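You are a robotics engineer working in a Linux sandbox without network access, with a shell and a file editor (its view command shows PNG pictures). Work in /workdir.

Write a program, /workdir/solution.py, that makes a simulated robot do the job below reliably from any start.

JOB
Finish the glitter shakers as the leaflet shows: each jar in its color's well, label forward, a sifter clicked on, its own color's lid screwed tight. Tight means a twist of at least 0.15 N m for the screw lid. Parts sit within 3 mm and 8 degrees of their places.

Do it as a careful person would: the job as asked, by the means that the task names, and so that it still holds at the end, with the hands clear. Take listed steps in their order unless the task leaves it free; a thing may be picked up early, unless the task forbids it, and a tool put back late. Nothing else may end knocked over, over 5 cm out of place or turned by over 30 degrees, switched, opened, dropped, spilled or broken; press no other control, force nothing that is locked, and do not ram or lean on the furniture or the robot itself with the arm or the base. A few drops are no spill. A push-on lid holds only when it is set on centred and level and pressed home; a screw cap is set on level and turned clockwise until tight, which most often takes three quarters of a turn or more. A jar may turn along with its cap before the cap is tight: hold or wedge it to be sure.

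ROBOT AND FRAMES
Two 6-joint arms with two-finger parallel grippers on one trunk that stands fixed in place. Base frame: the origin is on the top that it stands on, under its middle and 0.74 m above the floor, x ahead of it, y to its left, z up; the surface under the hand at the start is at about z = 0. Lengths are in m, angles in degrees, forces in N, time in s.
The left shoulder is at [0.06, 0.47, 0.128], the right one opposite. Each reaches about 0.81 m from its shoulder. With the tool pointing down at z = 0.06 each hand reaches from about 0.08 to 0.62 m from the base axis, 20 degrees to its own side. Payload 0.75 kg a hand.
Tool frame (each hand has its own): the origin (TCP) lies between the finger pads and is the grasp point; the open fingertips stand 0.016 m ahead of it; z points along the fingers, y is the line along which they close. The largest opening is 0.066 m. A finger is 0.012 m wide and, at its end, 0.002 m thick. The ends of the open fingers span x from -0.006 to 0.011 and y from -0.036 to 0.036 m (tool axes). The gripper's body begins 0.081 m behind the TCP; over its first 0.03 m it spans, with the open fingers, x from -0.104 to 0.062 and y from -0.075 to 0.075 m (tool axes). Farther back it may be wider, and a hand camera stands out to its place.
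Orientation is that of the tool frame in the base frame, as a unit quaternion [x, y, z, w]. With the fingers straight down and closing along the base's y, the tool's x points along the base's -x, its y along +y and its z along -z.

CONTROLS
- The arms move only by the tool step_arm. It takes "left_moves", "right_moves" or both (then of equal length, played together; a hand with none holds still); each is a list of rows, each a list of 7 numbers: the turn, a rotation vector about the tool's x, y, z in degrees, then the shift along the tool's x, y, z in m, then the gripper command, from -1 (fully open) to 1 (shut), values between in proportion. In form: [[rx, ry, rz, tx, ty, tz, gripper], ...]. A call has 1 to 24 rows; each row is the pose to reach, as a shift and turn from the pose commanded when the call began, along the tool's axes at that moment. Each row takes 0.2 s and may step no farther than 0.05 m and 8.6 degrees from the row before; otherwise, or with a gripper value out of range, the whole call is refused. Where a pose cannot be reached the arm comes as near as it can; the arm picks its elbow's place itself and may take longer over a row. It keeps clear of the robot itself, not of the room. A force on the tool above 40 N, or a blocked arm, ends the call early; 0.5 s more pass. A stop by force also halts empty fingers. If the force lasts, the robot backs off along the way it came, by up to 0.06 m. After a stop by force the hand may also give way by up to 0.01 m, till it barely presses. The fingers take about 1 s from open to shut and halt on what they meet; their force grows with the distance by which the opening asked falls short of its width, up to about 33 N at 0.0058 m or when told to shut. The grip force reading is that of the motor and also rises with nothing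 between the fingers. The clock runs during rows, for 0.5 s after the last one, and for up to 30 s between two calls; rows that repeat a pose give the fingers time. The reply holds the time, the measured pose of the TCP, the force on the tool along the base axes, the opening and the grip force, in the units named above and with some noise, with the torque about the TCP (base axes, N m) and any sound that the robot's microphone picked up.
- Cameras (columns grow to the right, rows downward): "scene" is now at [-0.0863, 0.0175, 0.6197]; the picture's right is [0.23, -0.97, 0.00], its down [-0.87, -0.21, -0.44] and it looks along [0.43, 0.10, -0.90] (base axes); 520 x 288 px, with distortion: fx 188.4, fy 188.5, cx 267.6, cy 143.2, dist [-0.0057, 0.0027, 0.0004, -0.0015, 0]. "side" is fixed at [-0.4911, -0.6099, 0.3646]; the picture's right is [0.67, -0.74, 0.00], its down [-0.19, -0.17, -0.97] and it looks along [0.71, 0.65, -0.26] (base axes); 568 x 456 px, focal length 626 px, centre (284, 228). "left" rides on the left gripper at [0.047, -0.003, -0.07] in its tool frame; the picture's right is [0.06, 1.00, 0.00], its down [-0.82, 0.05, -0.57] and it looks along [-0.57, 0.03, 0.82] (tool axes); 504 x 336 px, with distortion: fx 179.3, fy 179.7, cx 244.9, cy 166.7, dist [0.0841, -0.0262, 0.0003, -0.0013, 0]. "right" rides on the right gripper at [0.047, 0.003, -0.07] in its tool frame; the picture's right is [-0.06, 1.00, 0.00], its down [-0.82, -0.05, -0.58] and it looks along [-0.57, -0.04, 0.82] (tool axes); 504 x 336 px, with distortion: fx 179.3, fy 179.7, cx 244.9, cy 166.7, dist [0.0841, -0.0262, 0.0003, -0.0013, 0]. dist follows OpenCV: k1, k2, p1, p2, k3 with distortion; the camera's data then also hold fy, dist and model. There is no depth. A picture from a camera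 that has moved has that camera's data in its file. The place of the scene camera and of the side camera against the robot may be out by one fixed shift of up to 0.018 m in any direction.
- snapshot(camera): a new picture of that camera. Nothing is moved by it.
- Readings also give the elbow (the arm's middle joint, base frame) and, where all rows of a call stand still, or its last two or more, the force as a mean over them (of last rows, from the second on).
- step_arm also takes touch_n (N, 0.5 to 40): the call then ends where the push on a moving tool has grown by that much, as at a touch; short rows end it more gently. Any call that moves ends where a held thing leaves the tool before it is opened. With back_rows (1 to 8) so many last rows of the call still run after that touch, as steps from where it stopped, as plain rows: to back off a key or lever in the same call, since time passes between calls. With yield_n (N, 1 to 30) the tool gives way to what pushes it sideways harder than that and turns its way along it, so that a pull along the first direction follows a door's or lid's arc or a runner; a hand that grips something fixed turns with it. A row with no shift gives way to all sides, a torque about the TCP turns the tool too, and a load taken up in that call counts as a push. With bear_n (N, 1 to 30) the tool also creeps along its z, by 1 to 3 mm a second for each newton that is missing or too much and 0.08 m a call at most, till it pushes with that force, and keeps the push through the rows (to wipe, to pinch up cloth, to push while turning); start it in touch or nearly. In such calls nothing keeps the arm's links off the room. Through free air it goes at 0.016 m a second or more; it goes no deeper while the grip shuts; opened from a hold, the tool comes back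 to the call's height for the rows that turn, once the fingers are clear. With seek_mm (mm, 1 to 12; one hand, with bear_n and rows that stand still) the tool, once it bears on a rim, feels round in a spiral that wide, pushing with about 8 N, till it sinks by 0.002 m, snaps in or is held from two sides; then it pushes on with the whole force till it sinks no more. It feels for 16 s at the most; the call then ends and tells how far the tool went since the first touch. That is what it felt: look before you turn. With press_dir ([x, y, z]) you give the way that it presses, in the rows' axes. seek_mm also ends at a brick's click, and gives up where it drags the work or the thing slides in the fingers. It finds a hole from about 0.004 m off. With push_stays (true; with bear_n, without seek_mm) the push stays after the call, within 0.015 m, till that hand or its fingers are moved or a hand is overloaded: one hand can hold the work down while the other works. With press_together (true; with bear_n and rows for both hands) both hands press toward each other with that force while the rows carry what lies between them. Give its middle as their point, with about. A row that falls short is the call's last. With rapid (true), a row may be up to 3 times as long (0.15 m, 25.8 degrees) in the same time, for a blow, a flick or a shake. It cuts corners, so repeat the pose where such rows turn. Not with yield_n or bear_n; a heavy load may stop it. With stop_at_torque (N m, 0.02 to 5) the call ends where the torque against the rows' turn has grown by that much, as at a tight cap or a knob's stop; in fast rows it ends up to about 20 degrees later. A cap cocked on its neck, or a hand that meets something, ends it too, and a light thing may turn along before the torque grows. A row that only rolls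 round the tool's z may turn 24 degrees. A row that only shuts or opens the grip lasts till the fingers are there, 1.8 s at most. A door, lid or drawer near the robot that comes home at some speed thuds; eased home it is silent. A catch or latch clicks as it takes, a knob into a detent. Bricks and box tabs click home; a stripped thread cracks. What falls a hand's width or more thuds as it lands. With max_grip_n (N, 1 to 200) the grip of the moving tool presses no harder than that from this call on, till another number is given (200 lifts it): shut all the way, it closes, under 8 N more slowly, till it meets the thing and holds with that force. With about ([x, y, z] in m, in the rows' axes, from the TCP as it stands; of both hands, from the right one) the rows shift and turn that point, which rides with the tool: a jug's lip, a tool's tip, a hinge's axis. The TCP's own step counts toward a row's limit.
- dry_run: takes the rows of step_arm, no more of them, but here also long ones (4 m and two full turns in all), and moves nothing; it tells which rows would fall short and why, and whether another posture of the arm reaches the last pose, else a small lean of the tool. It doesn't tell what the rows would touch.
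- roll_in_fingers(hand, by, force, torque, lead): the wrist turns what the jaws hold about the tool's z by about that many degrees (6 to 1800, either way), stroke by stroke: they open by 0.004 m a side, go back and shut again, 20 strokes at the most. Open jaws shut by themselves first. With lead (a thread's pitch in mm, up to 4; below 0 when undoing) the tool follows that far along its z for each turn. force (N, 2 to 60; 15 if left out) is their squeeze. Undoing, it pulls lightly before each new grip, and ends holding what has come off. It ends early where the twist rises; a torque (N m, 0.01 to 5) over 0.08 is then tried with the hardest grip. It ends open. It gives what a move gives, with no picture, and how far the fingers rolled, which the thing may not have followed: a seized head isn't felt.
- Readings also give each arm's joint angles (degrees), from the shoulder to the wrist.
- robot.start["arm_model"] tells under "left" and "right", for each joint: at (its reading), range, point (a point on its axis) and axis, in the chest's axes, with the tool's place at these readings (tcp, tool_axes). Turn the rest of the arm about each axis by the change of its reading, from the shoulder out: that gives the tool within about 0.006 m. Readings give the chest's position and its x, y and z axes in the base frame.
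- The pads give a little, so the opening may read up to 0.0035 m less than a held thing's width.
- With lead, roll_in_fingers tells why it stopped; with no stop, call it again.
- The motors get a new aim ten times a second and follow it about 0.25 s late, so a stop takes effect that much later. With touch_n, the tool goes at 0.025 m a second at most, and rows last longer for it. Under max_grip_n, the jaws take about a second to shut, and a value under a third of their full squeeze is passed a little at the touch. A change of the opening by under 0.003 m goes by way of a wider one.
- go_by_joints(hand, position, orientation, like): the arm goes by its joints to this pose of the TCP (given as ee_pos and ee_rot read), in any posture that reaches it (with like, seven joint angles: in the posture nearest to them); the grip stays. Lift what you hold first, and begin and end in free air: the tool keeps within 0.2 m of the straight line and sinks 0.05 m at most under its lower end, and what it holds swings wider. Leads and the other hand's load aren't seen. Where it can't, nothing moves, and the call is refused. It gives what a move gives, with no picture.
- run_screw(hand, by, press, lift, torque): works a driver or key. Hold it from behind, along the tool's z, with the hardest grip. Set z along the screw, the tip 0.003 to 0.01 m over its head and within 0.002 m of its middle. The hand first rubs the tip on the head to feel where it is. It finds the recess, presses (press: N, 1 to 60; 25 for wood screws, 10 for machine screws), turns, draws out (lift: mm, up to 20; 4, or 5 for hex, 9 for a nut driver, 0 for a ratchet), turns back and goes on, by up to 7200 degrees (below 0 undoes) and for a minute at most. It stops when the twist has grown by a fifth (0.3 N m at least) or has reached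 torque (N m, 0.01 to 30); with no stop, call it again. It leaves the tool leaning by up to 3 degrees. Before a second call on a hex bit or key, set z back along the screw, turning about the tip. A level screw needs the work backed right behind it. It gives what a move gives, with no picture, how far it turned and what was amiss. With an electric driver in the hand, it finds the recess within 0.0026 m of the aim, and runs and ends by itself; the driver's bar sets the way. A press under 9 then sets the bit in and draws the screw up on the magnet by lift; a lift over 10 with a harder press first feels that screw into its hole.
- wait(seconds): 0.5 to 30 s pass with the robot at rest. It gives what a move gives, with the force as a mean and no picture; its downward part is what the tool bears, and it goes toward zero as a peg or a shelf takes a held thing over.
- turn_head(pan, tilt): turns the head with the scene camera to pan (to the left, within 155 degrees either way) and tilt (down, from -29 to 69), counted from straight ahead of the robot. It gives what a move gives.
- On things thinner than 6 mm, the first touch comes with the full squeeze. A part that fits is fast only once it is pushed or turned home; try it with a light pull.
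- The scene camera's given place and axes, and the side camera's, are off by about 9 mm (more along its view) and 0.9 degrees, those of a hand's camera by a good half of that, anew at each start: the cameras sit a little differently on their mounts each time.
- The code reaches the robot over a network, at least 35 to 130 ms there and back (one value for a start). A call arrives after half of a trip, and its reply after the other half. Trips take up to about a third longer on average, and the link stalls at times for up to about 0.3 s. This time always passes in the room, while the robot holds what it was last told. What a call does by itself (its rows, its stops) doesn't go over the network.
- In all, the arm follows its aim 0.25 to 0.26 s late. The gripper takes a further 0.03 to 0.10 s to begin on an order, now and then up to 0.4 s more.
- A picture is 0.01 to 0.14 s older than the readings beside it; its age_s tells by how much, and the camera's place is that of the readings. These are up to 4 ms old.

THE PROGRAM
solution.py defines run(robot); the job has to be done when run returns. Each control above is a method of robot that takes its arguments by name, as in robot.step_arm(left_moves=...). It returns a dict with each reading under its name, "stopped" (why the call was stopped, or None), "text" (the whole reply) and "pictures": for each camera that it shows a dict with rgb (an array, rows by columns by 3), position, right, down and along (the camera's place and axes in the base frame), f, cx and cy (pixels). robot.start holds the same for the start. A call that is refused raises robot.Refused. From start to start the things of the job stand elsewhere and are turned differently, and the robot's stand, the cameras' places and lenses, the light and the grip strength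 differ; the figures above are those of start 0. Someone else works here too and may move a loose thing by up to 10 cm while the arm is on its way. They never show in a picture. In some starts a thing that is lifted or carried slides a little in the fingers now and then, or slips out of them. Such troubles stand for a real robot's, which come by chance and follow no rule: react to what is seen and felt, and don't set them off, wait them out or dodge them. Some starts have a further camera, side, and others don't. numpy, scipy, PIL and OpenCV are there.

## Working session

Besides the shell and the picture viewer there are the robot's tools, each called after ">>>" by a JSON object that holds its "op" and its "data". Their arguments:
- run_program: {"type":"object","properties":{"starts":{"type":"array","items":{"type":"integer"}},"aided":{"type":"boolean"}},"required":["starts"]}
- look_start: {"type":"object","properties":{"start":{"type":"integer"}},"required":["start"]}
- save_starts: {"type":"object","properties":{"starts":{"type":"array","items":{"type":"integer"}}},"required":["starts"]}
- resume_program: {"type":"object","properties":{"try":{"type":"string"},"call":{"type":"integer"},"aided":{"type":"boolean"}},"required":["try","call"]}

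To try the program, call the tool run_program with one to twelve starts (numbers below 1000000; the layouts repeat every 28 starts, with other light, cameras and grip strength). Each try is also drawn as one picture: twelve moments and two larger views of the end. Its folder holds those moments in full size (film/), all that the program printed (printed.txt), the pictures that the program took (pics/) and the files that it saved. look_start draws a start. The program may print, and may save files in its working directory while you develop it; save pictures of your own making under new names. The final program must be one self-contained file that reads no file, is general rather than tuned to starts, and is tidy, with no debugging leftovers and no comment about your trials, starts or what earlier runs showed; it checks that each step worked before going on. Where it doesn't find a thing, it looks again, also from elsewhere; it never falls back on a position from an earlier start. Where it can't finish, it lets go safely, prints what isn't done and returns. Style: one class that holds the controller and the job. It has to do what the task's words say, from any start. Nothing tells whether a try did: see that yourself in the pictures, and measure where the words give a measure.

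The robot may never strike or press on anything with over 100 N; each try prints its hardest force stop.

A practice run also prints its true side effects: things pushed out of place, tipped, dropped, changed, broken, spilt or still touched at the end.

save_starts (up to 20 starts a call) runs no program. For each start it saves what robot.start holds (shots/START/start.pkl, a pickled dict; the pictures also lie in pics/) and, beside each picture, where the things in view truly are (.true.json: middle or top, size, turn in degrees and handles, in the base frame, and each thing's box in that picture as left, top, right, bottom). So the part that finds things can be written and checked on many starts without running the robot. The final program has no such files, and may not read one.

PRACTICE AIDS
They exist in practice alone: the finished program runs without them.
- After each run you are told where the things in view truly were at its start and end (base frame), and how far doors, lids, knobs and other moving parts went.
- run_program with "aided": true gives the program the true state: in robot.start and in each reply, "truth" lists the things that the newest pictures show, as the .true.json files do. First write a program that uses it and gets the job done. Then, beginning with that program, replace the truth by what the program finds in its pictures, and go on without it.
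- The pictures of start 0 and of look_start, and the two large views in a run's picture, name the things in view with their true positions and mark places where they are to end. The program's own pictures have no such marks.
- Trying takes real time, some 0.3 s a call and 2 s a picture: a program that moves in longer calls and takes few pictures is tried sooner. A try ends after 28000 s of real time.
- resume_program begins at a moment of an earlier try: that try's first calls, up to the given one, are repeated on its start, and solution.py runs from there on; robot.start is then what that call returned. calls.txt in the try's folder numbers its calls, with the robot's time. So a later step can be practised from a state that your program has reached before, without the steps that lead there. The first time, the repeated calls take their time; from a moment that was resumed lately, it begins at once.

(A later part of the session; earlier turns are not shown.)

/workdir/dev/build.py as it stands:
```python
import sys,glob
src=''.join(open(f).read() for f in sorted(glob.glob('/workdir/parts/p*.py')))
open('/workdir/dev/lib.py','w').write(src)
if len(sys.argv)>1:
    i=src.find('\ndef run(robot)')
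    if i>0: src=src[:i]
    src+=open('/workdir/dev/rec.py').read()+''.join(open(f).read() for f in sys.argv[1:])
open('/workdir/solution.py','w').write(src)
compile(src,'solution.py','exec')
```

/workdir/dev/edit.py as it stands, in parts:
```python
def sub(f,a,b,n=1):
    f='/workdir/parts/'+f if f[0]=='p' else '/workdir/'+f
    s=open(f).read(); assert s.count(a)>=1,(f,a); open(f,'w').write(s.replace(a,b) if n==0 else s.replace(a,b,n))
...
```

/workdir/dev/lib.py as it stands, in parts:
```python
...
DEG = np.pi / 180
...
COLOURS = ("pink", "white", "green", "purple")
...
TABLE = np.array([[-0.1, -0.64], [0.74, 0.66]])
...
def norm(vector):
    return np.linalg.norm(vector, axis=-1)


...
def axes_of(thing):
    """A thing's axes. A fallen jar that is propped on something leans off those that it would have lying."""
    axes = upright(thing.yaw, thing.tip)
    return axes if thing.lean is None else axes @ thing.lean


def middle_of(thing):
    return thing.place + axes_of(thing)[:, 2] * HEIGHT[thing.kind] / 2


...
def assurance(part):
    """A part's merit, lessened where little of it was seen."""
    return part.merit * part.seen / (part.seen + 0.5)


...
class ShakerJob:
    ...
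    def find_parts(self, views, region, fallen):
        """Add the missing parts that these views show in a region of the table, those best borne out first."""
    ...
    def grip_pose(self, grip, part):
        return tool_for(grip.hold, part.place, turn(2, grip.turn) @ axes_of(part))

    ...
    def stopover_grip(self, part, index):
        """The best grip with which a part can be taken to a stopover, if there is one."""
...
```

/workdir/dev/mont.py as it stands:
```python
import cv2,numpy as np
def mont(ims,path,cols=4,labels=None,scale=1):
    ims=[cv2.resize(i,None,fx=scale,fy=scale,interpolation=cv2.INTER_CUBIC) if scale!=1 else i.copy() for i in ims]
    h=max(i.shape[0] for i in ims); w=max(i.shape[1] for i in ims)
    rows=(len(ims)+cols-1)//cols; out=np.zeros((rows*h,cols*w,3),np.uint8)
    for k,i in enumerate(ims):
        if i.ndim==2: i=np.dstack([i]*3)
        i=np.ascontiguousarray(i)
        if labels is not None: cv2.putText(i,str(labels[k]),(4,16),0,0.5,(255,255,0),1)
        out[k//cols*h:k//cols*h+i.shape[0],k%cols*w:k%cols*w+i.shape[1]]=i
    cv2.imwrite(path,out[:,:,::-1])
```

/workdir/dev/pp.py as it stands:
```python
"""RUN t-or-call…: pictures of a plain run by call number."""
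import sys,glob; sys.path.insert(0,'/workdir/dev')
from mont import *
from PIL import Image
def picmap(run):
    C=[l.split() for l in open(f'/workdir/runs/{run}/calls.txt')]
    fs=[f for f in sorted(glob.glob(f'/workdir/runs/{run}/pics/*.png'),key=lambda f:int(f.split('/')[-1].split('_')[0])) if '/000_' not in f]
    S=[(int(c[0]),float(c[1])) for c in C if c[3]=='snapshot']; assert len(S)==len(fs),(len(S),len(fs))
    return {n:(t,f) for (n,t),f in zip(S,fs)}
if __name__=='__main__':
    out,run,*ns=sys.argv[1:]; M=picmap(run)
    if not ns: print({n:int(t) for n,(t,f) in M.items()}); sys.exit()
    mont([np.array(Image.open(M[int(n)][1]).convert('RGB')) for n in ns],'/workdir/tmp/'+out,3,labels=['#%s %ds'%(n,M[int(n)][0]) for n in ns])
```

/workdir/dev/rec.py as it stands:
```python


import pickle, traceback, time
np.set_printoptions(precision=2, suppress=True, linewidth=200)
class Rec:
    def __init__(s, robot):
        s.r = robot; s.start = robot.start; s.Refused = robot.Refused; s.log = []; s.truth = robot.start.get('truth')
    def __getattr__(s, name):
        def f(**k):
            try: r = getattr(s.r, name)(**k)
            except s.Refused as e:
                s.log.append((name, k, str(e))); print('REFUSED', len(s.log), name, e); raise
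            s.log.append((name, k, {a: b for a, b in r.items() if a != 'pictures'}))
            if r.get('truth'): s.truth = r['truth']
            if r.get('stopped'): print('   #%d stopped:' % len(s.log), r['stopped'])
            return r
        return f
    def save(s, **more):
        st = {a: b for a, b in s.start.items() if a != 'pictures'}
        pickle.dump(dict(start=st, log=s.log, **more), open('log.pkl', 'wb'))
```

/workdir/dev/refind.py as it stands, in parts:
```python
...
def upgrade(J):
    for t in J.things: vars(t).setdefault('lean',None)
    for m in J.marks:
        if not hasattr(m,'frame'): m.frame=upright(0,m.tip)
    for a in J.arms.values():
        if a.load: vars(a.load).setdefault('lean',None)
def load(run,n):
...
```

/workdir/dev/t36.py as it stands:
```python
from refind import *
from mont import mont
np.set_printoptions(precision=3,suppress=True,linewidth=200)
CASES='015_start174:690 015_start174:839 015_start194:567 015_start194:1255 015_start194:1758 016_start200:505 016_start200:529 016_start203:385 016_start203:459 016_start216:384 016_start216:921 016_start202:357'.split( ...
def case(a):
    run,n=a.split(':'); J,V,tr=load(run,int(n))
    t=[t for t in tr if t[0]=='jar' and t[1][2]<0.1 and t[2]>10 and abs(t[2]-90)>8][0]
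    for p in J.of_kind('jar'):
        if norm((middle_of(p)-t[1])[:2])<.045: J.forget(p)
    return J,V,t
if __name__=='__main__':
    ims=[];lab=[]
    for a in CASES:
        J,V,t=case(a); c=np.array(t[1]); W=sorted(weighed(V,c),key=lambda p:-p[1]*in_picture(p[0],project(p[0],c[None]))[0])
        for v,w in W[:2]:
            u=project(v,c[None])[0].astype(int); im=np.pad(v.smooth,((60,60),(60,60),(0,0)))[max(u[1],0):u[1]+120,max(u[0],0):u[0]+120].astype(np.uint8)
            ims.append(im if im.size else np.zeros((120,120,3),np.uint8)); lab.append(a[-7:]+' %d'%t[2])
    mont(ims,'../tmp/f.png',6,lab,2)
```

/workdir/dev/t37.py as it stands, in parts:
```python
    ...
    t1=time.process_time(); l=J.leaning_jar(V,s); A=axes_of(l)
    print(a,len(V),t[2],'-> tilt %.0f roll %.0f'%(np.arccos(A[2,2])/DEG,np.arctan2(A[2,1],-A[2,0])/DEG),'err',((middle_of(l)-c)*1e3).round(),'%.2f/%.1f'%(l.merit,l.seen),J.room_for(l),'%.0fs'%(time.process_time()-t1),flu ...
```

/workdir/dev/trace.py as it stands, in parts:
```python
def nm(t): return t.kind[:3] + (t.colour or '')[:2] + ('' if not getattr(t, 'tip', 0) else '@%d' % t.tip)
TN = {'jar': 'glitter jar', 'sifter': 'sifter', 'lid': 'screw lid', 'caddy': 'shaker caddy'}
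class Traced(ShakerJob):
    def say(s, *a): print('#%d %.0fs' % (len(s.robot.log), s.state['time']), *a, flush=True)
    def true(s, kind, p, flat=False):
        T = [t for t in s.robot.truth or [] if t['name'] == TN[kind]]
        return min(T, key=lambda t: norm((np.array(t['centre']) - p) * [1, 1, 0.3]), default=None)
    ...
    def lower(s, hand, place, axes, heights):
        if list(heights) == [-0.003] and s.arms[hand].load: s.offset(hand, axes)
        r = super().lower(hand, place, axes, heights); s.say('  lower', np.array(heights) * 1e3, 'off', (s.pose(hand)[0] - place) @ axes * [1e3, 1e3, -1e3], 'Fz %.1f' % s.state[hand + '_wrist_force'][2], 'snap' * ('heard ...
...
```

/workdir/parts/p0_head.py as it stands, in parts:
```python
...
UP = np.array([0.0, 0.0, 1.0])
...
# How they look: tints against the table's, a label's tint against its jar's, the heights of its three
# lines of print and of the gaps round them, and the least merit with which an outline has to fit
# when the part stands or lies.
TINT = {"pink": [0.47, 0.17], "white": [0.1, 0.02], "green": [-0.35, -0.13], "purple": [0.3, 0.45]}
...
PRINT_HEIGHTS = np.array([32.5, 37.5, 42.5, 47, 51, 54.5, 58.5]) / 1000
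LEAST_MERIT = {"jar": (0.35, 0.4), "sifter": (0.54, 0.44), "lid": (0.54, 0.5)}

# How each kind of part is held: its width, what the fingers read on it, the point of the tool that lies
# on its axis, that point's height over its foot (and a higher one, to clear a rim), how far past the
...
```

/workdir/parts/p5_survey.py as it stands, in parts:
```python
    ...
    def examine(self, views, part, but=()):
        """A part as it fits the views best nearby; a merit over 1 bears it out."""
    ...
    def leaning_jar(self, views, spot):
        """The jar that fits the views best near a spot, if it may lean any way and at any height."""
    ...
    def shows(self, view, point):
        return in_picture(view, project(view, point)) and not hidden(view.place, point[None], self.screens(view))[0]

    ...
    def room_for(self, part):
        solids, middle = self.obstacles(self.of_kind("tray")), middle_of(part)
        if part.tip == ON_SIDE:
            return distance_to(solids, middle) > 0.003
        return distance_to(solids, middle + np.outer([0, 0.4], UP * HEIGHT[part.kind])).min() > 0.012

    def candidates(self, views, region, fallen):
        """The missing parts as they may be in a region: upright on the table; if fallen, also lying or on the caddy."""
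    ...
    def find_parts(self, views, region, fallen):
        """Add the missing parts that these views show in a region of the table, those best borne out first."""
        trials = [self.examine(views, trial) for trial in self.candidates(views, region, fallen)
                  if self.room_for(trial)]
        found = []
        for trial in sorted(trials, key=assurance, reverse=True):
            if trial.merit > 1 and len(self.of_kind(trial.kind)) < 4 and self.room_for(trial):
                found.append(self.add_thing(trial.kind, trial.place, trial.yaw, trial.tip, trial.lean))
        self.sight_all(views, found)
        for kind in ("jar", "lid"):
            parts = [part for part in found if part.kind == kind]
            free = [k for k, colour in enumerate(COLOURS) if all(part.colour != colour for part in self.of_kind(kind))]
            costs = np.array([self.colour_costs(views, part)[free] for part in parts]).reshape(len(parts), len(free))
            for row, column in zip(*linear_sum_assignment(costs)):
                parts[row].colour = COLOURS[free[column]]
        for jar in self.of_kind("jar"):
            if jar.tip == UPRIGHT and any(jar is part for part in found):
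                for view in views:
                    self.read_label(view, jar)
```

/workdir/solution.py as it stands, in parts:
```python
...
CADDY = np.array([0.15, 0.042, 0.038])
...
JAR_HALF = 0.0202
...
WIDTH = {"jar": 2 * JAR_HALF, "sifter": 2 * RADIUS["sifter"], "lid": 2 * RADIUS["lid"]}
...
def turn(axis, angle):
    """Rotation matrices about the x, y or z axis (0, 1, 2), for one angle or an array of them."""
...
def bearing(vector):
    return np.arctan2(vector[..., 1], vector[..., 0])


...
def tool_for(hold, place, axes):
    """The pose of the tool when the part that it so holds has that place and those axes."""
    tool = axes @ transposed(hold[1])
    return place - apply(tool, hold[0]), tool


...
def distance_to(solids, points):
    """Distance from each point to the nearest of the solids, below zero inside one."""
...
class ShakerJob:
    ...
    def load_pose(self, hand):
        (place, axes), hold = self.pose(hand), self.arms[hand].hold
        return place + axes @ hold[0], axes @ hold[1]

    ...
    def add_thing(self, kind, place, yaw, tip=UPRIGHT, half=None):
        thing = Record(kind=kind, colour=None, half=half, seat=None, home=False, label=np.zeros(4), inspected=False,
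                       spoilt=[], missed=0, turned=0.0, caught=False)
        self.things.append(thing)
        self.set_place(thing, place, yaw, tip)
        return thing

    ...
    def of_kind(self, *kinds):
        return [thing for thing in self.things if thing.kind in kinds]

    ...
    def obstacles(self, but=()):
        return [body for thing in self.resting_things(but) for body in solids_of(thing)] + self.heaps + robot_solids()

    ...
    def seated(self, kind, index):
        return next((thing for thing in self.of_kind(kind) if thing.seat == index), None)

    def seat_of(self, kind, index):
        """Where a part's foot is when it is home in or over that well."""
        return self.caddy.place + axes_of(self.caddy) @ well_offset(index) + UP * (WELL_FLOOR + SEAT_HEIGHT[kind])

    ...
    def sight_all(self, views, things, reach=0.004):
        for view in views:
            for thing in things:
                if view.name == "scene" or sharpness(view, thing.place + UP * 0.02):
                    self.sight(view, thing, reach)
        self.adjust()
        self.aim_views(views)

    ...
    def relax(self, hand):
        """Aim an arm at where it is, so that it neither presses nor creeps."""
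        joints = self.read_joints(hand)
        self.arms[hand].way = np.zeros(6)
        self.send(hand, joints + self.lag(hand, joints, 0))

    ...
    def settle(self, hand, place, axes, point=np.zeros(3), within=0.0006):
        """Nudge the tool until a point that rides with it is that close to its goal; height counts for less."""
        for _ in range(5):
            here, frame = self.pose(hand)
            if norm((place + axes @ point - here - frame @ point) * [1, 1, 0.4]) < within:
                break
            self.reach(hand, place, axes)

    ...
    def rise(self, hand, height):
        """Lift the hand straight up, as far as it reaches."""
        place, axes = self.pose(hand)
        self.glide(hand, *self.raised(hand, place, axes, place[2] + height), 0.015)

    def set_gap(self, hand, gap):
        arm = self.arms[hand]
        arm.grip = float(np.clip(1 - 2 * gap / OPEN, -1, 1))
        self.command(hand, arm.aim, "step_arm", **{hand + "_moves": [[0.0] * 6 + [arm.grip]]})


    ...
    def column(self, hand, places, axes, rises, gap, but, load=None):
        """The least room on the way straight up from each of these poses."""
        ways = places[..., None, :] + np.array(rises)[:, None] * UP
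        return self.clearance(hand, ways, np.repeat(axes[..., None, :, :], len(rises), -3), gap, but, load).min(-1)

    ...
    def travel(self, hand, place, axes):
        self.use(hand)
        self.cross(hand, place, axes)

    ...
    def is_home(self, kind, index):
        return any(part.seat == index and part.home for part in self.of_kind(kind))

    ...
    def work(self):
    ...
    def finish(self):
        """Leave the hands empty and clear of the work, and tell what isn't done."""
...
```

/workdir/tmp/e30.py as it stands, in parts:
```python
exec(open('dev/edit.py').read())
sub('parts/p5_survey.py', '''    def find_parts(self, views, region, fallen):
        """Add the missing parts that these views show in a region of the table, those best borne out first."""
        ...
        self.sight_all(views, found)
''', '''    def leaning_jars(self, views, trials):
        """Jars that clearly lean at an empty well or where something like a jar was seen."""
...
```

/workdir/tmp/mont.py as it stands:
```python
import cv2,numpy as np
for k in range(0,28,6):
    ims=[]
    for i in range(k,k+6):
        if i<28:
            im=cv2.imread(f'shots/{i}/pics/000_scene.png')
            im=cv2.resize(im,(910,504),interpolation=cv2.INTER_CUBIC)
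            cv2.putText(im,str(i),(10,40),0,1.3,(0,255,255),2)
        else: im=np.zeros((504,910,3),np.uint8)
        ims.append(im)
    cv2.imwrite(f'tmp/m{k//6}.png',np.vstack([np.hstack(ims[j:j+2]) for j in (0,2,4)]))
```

```bash
cd /workdir; export OMP_NUM_THREADS=1; sed -i "s#'parts/p#'p#" tmp/e30.py; python3 tmp/e30.py && python3 dev/build.py; cp tmp/solution_026.py solution.py
cd dev; python3 pp.py x 026_start279 | fold -w 220; awk '{print $1,$2,$4}' ../runs/026_start279/calls.txt | grep -n turn_head; cat ../runs/026_start279/pics/009_scene.json; echo; f=$(ls ../runs/026_start279/pics/*_left.json | sed -n 30p); cat $f
```

```text
{7: 15, 10: 28, 14: 32, 18: 36, 21: 39, 24: 41, 27: 44, 30: 47, 34: 52, 37: 57, 41: 62, 45: 66, 50: 71, 53: 74, 56: 78, 59: 82, 63: 87, 67: 92, 70: 97, 74: 107, 78: 111, 82: 115, 85: 118, 88: 121, 92: 124, 95: 127, 99: 1
32, 102: 137, 107: 143, 112: 148, 116: 152, 120: 156, 124: 162, 127: 166, 131: 170, 134: 174, 137: 179, 144: 209, 164: 230, 168: 233, 191: 257, 208: 278, 212: 281, 239: 310, 267: 343, 270: 347, 274: 353, 277: 357, 282: 3
68, 294: 381, 307: 395, 316: 408, 319: 413, 323: 418, 327: 423, 335: 446, 353: 469, 366: 484, 392: 513, 396: 517, 423: 554, 431: 566, 435: 571, 438: 575, 441: 579, 446: 589, 469: 615, 482: 631, 491: 640, 495: 646, 499: 6
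51, 502: 655, 507: 670, 516: 683, 519: 687, 523: 693, 526: 697, 531: 717, 539: 729, 542: 733, 545: 737, 549: 743, 553: 756, 556: 762, 560: 766, 564: 770, 568: 774, 571: 777, 574: 780, 578: 783, 583: 789, 586: 795, 590: 8
00, 594: 803, 598: 808, 601: 811, 605: 816, 608: 820, 612: 824, 615: 829, 618: 834, 623: 843, 628: 848, 633: 853, 637: 857, 640: 860, 643: 863, 646: 865, 650: 870, 654: 877, 658: 882, 662: 885, 665: 889, 668: 892, 671: 8
96, 674: 900, 678: 904, 681: 908, 684: 913, 687: 948, 691: 955, 695: 959, 699: 963, 702: 966, 705: 969, 708: 971, 711: 974, 715: 979, 718: 984, 722: 989, 726: 993, 730: 997, 734: 1001, 738: 1007, 742: 1012, 746: 1016, 74
9: 1020, 752: 1025, 757: 1036, 761: 1040, 765: 1044, 768: 1047, 771: 1050, 774: 1052, 777: 1055, 781: 1059, 784: 1065, 788: 1070, 793: 1075, 797: 1079, 800: 1082, 803: 1086, 807: 1092, 810: 1095, 813: 1099, 816: 1104, 82
3: 1149, 839: 1169, 852: 1183, 857: 1192, 862: 1198, 894: 1237, 897: 1241, 900: 1245, 903: 1249, 907: 1259, 916: 1276, 920: 1281, 923: 1285, 926: 1289, 929: 1300, 932: 1306, 935: 1309, 939: 1313, 943: 1317, 947: 1321, 95
0: 1323, 953: 1326, 957: 1331, 960: 1336, 964: 1341, 968: 1345, 972: 1349, 975: 1352, 978: 1357, 981: 1360, 985: 1365, 988: 1369, 991: 1374, 996: 1383, 1000: 1387, 1004: 1391, 1008: 1395, 1011: 1398, 1014: 1400, 1017: 14
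03, 1021: 1408, 1024: 1413, 1028: 1418, 1034: 1424, 1038: 1428, 1043: 1434, 1047: 1439, 1050: 1443, 1054: 1447, 1057: 1452, 1060: 1457, 1063: 1491, 1067: 1498, 1071: 1502, 1075: 1506, 1079: 1510, 1082: 1512, 1086: 1516, 
1089: 1519, 1095: 1525, 1098: 1531, 1102: 1536, 1106: 1539, 1110: 1544, 1113: 1547, 1117: 1552, 1120: 1556, 1124: 1560, 1127: 1565, 1131: 1571, 1135: 1580, 1139: 1584, 1143: 1588, 1147: 1592, 1150: 1594, 1153: 1597, 1156
: 1600, 1160: 1604, 1163: 1610, 1167: 1615, 1171: 1618, 1175: 1623, 1178: 1626, 1181: 1630, 1184: 1634, 1188: 1638, 1191: 1643, 1194: 1648, 1201: 1689, 1215: 1704, 1219: 1708, 1244: 1735, 1256: 1747, 1260: 1752, 1301: 18
07, 1317: 1824, 1321: 1828, 1353: 1868, 1378: 1897, 1382: 1901, 1438: 1989, 1469: 2024, 1486: 2054, 1501: 2070, 1505: 2074, 1572: 2181, 1609: 2227, 1622: 2238, 1654: 2271, 1658: 2275}
6:6 15.6 turn_head
552:552 756.7 turn_head
686:686 948.1 turn_head
928:928 1300.8 turn_head
1062:1062 1491.1 turn_head
{"position": [-0.0812, 0.0001, 0.6221], "right": [0.0014, -1.0, 0.0], "down": [-0.883, -0.0012, -0.4694], "along": [0.4694, 0.0007, -0.883], "f": 229.0, "cx": 267.6, "cy": 143.2, "fy": 229.2, "dist": [-0.0057, 0.0027, 0.0004, -0.0015, 0], "model": "radial", "age_s": 0.03}
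{"position": [0.3919, 0.2748, 0.3071], "right": [0.4995, 0.8646, -0.0551], "down": [0.7002, -0.3654, 0.6134], "along": [0.5102, -0.345, -0.7879], "f": 179.3, "cx": 244.9, "cy": 166.7, "fy": 179.7, "dist": [0.0841, -0.0262, 0.0003, -0.0013, 0], "model": "radial", "age_s": 0.031}
```

```bash
cd /workdir; export OMP_NUM_THREADS=1; cat > dev/t38.py <<'EOF'
from t36 import *
for a in CASES[int(sys.argv[1])::2]:
    J,V,t=case(a); c=np.array(t[1]); n0=len(J.things); orig=J.leaning_jar; log=[]
    def lj(views,spot):
        l=orig(views,spot); log.append('%.0f:%.2f(%.0f)'%(norm((spot-c)[:2])*1e3,assurance(l),norm(middle_of(l)-c)*1e3)); return l
    J.leaning_jar=lj; J.misses=[]
    m=np.mean([v.place for v in V],0)[:2]; t1=time.process_time()
    J.find_parts(V,TABLE if len(V)>5 else np.clip(m+np.array([[-.25],[.25]]),*TABLE),True)
    print(a,len(V),'tilt',t[2],' '.join(log),'%.0fs'%(time.process_time()-t1))
    for l in J.things[n0:]:
        if l.kind!='jar': continue
        A=axes_of(l); t1=time.process_time(); g=J.stopover_grip(l,COLOURS.index(l.colour)) if l.lean is not None else None
        print('    ',l.kind,l.colour,l.tip,l.lean is not None,'tilt %.0f roll %.0f'%(np.arccos(A[2,2])/DEG,np.arctan2(A[2,1],-A[2,0])/DEG),((middle_of(l)-c)*1e3).round(),
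              g and (g.hand,g.height,g.gap,round(g.room,4),J.grip_pose(g,l)[1][:,2].round(2)),'%.0fs'%(time.process_time()-t1),flush=True)
EOF
cd dev; (timeout 560 python3 t38.py 0 > ../tmp/a0.txt 2>&1 &  timeout 560 python3 t38.py 1 > ../tmp/a1.txt 2>&1; wait); cat ../tmp/a0.txt ../tmp/a1.txt
```

```text
015_start174:690 37 tilt 41  39s
     jar purple 0 False tilt 0 roll 180 [-184.  557.  -19.] None 0s
015_start194:567 37 tilt 71 21:1.59(6) 198:0.44(204) 263:0.68(267) 708:0.82(701) 67:0.53(35) 93s
Traceback (most recent call last):
  File "/workdir/dev/t38.py", line 12, in <module>
    A=axes_of(l); t1=time.process_time(); g=J.stopover_grip(l,COLOURS.index(l.colour)) if l.lean is not None else None
                                            ~~~~~~~~~~~~~~~^^^^^^^^^^^^^^^^^^^^^^^^^^^
  File "/workdir/dev/lib.py", line 1671, in stopover_grip
    grips = [grip for hand in HANDS for grip in self.grips(hand, part, pitches)[:4]]
                                                ~~~~~~~~~~^^^^^^^^^^^^^^^^^^^^^
  File "/workdir/dev/lib.py", line 1539, in grips
    room = self.grip_room(hand, part, places, axes, WIDTH[part.kind] + spare)
  File "/workdir/dev/lib.py", line 1518, in grip_room
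    return np.minimum(self.column(hand, places, axes, [0, 0.01, 0.025, HOVER[part.kind]], gap, [part]),
                      ~~~~~~~~~~~^^^^^^^^^^^^^^^^^^^^^^^^^^^^^^^^^^^^^^^^^^^^^^^^^^^^^^^^^^^^^^^^^^^^^
  File "/workdir/dev/lib.py", line 1446, in column
    return self.clearance(hand, ways, np.repeat(axes[..., None, :, :], len(rises), -3), gap, but, load).min(-1)
           ~~~~~~~~~~~~~~^^^^^^^^^^^^^^^^^^^^^^^^^^^^^^^^^^^^^^^^^^^^^^^^^^^^^^^^^^^^^^^^^^^^^^^^^^^^^^
  File "/workdir/dev/lib.py", line 1428, in clearance
    if all(arm.out for arm in self.arms.values()):
       ~~~^^^^^^^^^^^^^^^^^^^^^^^^^^^^^^^^^^^^^^^
  File "/workdir/dev/lib.py", line 1428, in <genexpr>
    if all(arm.out for arm in self.arms.values()):
           ^^^^^^^
AttributeError: 'types.SimpleNamespace' object has no attribute 'out'
015_start174:839 4 tilt 41 124:0.83(104) 21:1.50(4) 84:0.90(97) 100:0.93(81) 147:0.75(142) 192:0.76(181) 121:0.88(93) 83s
Traceback (most recent call last):
  File "/workdir/dev/t38.py", line 12, in <module>
    A=axes_of(l); t1=time.process_time(); g=J.stopover_grip(l,COLOURS.index(l.colour)) if l.lean is not None else None
                                            ~~~~~~~~~~~~~~~^^^^^^^^^^^^^^^^^^^^^^^^^^^
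  File "/workdir/dev/lib.py", line 1671, in stopover_grip
    grips = [grip for hand in HANDS for grip in self.grips(hand, part, pitches)[:4]]
                                                ~~~~~~~~~~^^^^^^^^^^^^^^^^^^^^^
  File "/workdir/dev/lib.py", line 1539, in grips
    room = self.grip_room(hand, part, places, axes, WIDTH[part.kind] + spare)
  File "/workdir/dev/lib.py", line 1518, in grip_room
    return np.minimum(self.column(hand, places, axes, [0, 0.01, 0.025, HOVER[part.kind]], gap, [part]),
                      ~~~~~~~~~~~^^^^^^^^^^^^^^^^^^^^^^^^^^^^^^^^^^^^^^^^^^^^^^^^^^^^^^^^^^^^^^^^^^^^^
  File "/workdir/dev/lib.py", line 1446, in column
    return self.clearance(hand, ways, np.repeat(axes[..., None, :, :], len(rises), -3), gap, but, load).min(-1)
           ~~~~~~~~~~~~~~^^^^^^^^^^^^^^^^^^^^^^^^^^^^^^^^^^^^^^^^^^^^^^^^^^^^^^^^^^^^^^^^^^^^^^^^^^^^^^
  File "/workdir/dev/lib.py", line 1428, in clearance
    if all(arm.out for arm in self.arms.values()):
       ~~~^^^^^^^^^^^^^^^^^^^^^^^^^^^^^^^^^^^^^^^
  File "/workdir/dev/lib.py", line 1428, in <genexpr>
    if all(arm.out for arm in self.arms.values()):
           ^^^^^^^
AttributeError: 'types.SimpleNamespace' object has no attribute 'out'
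```

```bash
cd /workdir; export OMP_NUM_THREADS=1; cat > tmp/e31.py <<'EOF'
exec(open('dev/edit.py').read())
s=open('parts/p5_survey.py').read()
i=s.index('    def leaning_jars'); j=s.index('        for kind in ("jar", "lid"):')
s=s[:i]+'''    def leaning_spots(self, views, trials):
        """Where in these views a jar may lean: at an empty well, or where something like a jar was seen."""
        spots = [self.seat_of("jar", index) + UP * 0.04 for index in range(4) if not self.seated("jar", index)]
        for trial in sorted(trials, key=assurance, reverse=True):
            if trial.kind == "jar" and self.room_for(trial):
                spots += [middle_of(trial)] * all(norm((middle_of(trial) - spot)[:2]) > 0.025 for spot in spots)
        return [spot for spot in spots if any(self.shows(view, spot) for view in views)][:7]

    def accept(self, trials, least):
        """Add the missing parts among these trials that are borne out with that assurance, the surest first."""
        return [self.add_thing(trial.kind, trial.place, trial.yaw, trial.tip, trial.lean)
                for trial in sorted(trials, key=assurance, reverse=True)
                if trial.merit > 1 and assurance(trial) > least and len(self.of_kind(trial.kind)) < 4
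                and self.room_for(trial)]

    def find_parts(self, views, region, fallen):
        """Add the missing parts that these views show in a region of the table, and tell their colours and labels."""
        trials = [self.examine(views, trial) for trial in self.candidates(views, region, fallen)
                  if self.room_for(trial)]
        found = self.accept(trials, SURE)
        for spot in self.leaning_spots(views, trials) if fallen else ():
            if len(self.of_kind("jar")) < 4:
                found += self.accept([self.leaning_jar(views, spot)], SURE)
        found += self.accept(trials, 0)
        self.sight_all(views, found)
'''+s[j:]
open('parts/p5_survey.py','w').write(s)
sub('p0_head.py','''# lines of print and of the gaps round them, and the least merit with which an outline has to fit
# when the part stands or lies.''','''# lines of print and of the gaps round them, the least merit with which an outline has to fit
# when the part stands or lies, and the assurance that leaves no doubt.''')
sub('p0_head.py','''"lid": (0.54, 0.5)}
''','''"lid": (0.54, 0.5)}
SURE = 1.15
''')
s=open('dev/refind.py').read()
s=s.replace("    for a in J.arms.values():\n","    for t in J.things:\n        for k,v in dict(caught=False,missed=0,turned=0.,spoilt=[]).items(): vars(t).setdefault(k,v)\n    for a in J.arms.values():\n        vars(a).setdefault('out',False)\n")
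open('dev/refind.py','w').write(s)
EOF
python3 tmp/e31.py && python3 dev/build.py; cp tmp/solution_026.py solution.py
cd dev; sed -i 's/J.misses=\[\]/J.misses=[]; [p.spoilt.clear() for p in J.things if isinstance(p.spoilt,list)]/' t38.py; (timeout 570 python3 t38.py 0 > ../tmp/a0.txt 2>&1 &  timeout 570 python3 t38.py 1 > ../tmp/a1.txt 2>&1; wait); cat ../tmp/a0.txt ../tmp/a1.txt
```

```text
015_start174:690 37 tilt 41 125:0.80(112) 19:0.88(8) 586:0.74(605) 235:0.80(227) 103:0.55(108) 199:0.80(197) 168:0.64(141) 112s
     jar purple 0 False tilt 0 roll 180 [-184.  557.  -19.] None 0s
015_start194:567 37 tilt 71 21:1.58(6) 48s
     jar purple 1 True tilt 72 roll 1 [ 5.  3. -0.] ('right', 0.054, 0.058399999999999994, np.float64(0.0116), array([-0.02,  0.6 , -0.8 ])) 0s
015_start194:1758 37 tilt 66 107:0.42(136) 29:1.57(6) 88s
     jar purple 1 True tilt 67 roll 1 [3. 5. 0.] None 1s
016_start200:529 4 tilt 57  0s
016_start203:459 3 tilt 125  0s
016_start216:921 37 tilt 127 83:0.69(70) 609:0.37(584) 393:0.67(374) 238:0.64(238) 545:0.79(567) 375:0.79(378) 70:0.57(57) 121s
015_start174:839 4 tilt 41 124:0.70(126) 21:1.50(4) 27s
     jar purple 1 True tilt 42 roll 1 [-1. -4.  0.] ('right', 0.054, 0.058399999999999994, np.float64(0.0145), array([-0.  , -0.12, -0.99])) 0s
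015_start194:1255 4 tilt 70 21:1.53(5) 16s
     jar purple 1 True tilt 71 roll 0 [5. 3. 0.] ('right', 0.054, 0.058399999999999994, np.float64(0.0122), array([-0.02,  0.58, -0.81])) 0s
016_start200:505 37 tilt 57 88:0.67(95) 20:0.86(34) 83:0.40(90) 287:0.92(293) 368:0.73(402) 159:0.58(185) 126:0.75(130) 99s
016_start203:385 36 tilt 125 82:0.59(74) 90:0.58(123) 141:0.57(151) 178:0.60(177) 433:0.42(411) 257:0.58(262) 600:0.85(608) 123s
016_start216:384 37 tilt 123 98:0.55(77) 83:0.75(57) 121:0.51(145) 181:0.63(174) 562:0.76(546) 193:0.75(190) 6:1.62(3) 124s
     jar white 1 True tilt 123 roll -7 [-2.  1.  1.] ('left', 0.022, 0.058399999999999994, np.float64(0.0088), array([-0.01, -0.75, -0.66])) 2s
016_start202:357 37 tilt 100 148:0.63(127) 201:0.48(223) 262:0.56(282) 328:0.64(341) 120:0.67(144) 337:1.02(343) 229:0.40(208) 127s
```

```bash
cd /workdir; export OMP_NUM_THREADS=1; cat > dev/lean.py <<'EOF'

class Leaner(Traced):
    """Test of the recovery: leans a jar against the caddy and pretends that it slipped."""
    rng = np.random.default_rng(); done = None
    def open_tasks(s):
        if s.state['time'] > LAST or s.done is not None and s.is_home('jar', s.done): raise SystemExit
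        return super().open_tasks() if s.done is None else ('jar', [s.done])
    def search(s):
        if s.searches: raise SystemExit
        super().search()
    def deliver(s, hand, index):
        if s.state['time'] > LAST + 60: raise SystemExit
        arm = s.arms[hand]; part = arm.load
        if s.done is not None: return super().deliver(hand, index)
        C = axes_of(s.caddy)
        for _ in range(400):
            side = s.rng.choice([-1, 1]); out = C[:, 1] * side; tilt = s.rng.uniform(34, 52) * DEG
            edge = s.caddy.place + C @ [s.rng.uniform(-.13, .13), side * CADDY[1], CADDY[2]]
            corner = edge + out * CADDY[2] * np.tan(tilt) - UP * CADDY[2]
            A = turn(2, bearing(-out)) @ turn(1, tilt); foot = corner - A[:, 0] * JAR_HALF + UP * 0.003
            p, a = tool_for(arm.hold, foot, A @ turn(2, s.rng.choice([0, 2]) * np.pi / 2))
            if s.column(hand, p, a, [0, .02, .05], WIDTH['jar'] + .012, [part]) > 0.003 and distance_to(s.obstacles([part, s.caddy]), np.array([foot, corner + UP * .005])).min() > 0.03: break
        else: return super().deliver(hand, index)
        s.done = index; s.travel(hand, p + UP * .04, a); s.settle(hand, p + UP * .02, a, within=.002); s.lower(hand, p, a, [.008, 0]); s.say('LEAN', nm(part), tilt / DEG, s.load_pose(hand)[0] * 1e3)
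        arm.load = None; s.relax(hand); s.set_gap(hand, WIDTH['jar'] + 0.012); s.rise(hand, .07); arm.load = part; s.set_gap(hand, 0)
    def leaning_jar(s, views, spot):
        l = super().leaning_jar(views, spot); A = axes_of(l); t = s.true('jar', middle_of(l))
        s.say('  leaning %.2f tilt %.0f roll %.0f' % (assurance(l), np.arccos(A[2, 2]) / DEG, np.arctan2(A[2, 1], -A[2, 0]) / DEG), middle_of(l) * 1e3, t and (t['centre'], t['tilt'])); return l
    def take_stock(s, views, region):
        super().take_stock(views, region)
        s.say('  truth', [(t['name'][-3:], t['centre'], t['tilt']) for t in s.robot.truth or [] if t['name'] in TN.values() and t.get('tilt', 0) > 6])
MOST_TROUBLES = 6; LAST = 560
def main(J):
    try: J.work(); J.finish()
    except SystemExit: pass
    J.notes = [n.split(' ', 1)[1][:40] for n in J.notes]
Traced = Leaner
run0 = run
def run(robot):
    run0(robot); raise RuntimeError('end of test')
EOF
python3 dev/build.py dev/trace.py dev/lean.py && python3 -c "
import importlib.util,sys
sp=importlib.util.spec_from_file_location('s','solution.py'); m=importlib.util.module_from_spec(sp); sp.loader.exec_module(m); print(m.Traced)"
```

```text
<class 's.Leaner'>
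```

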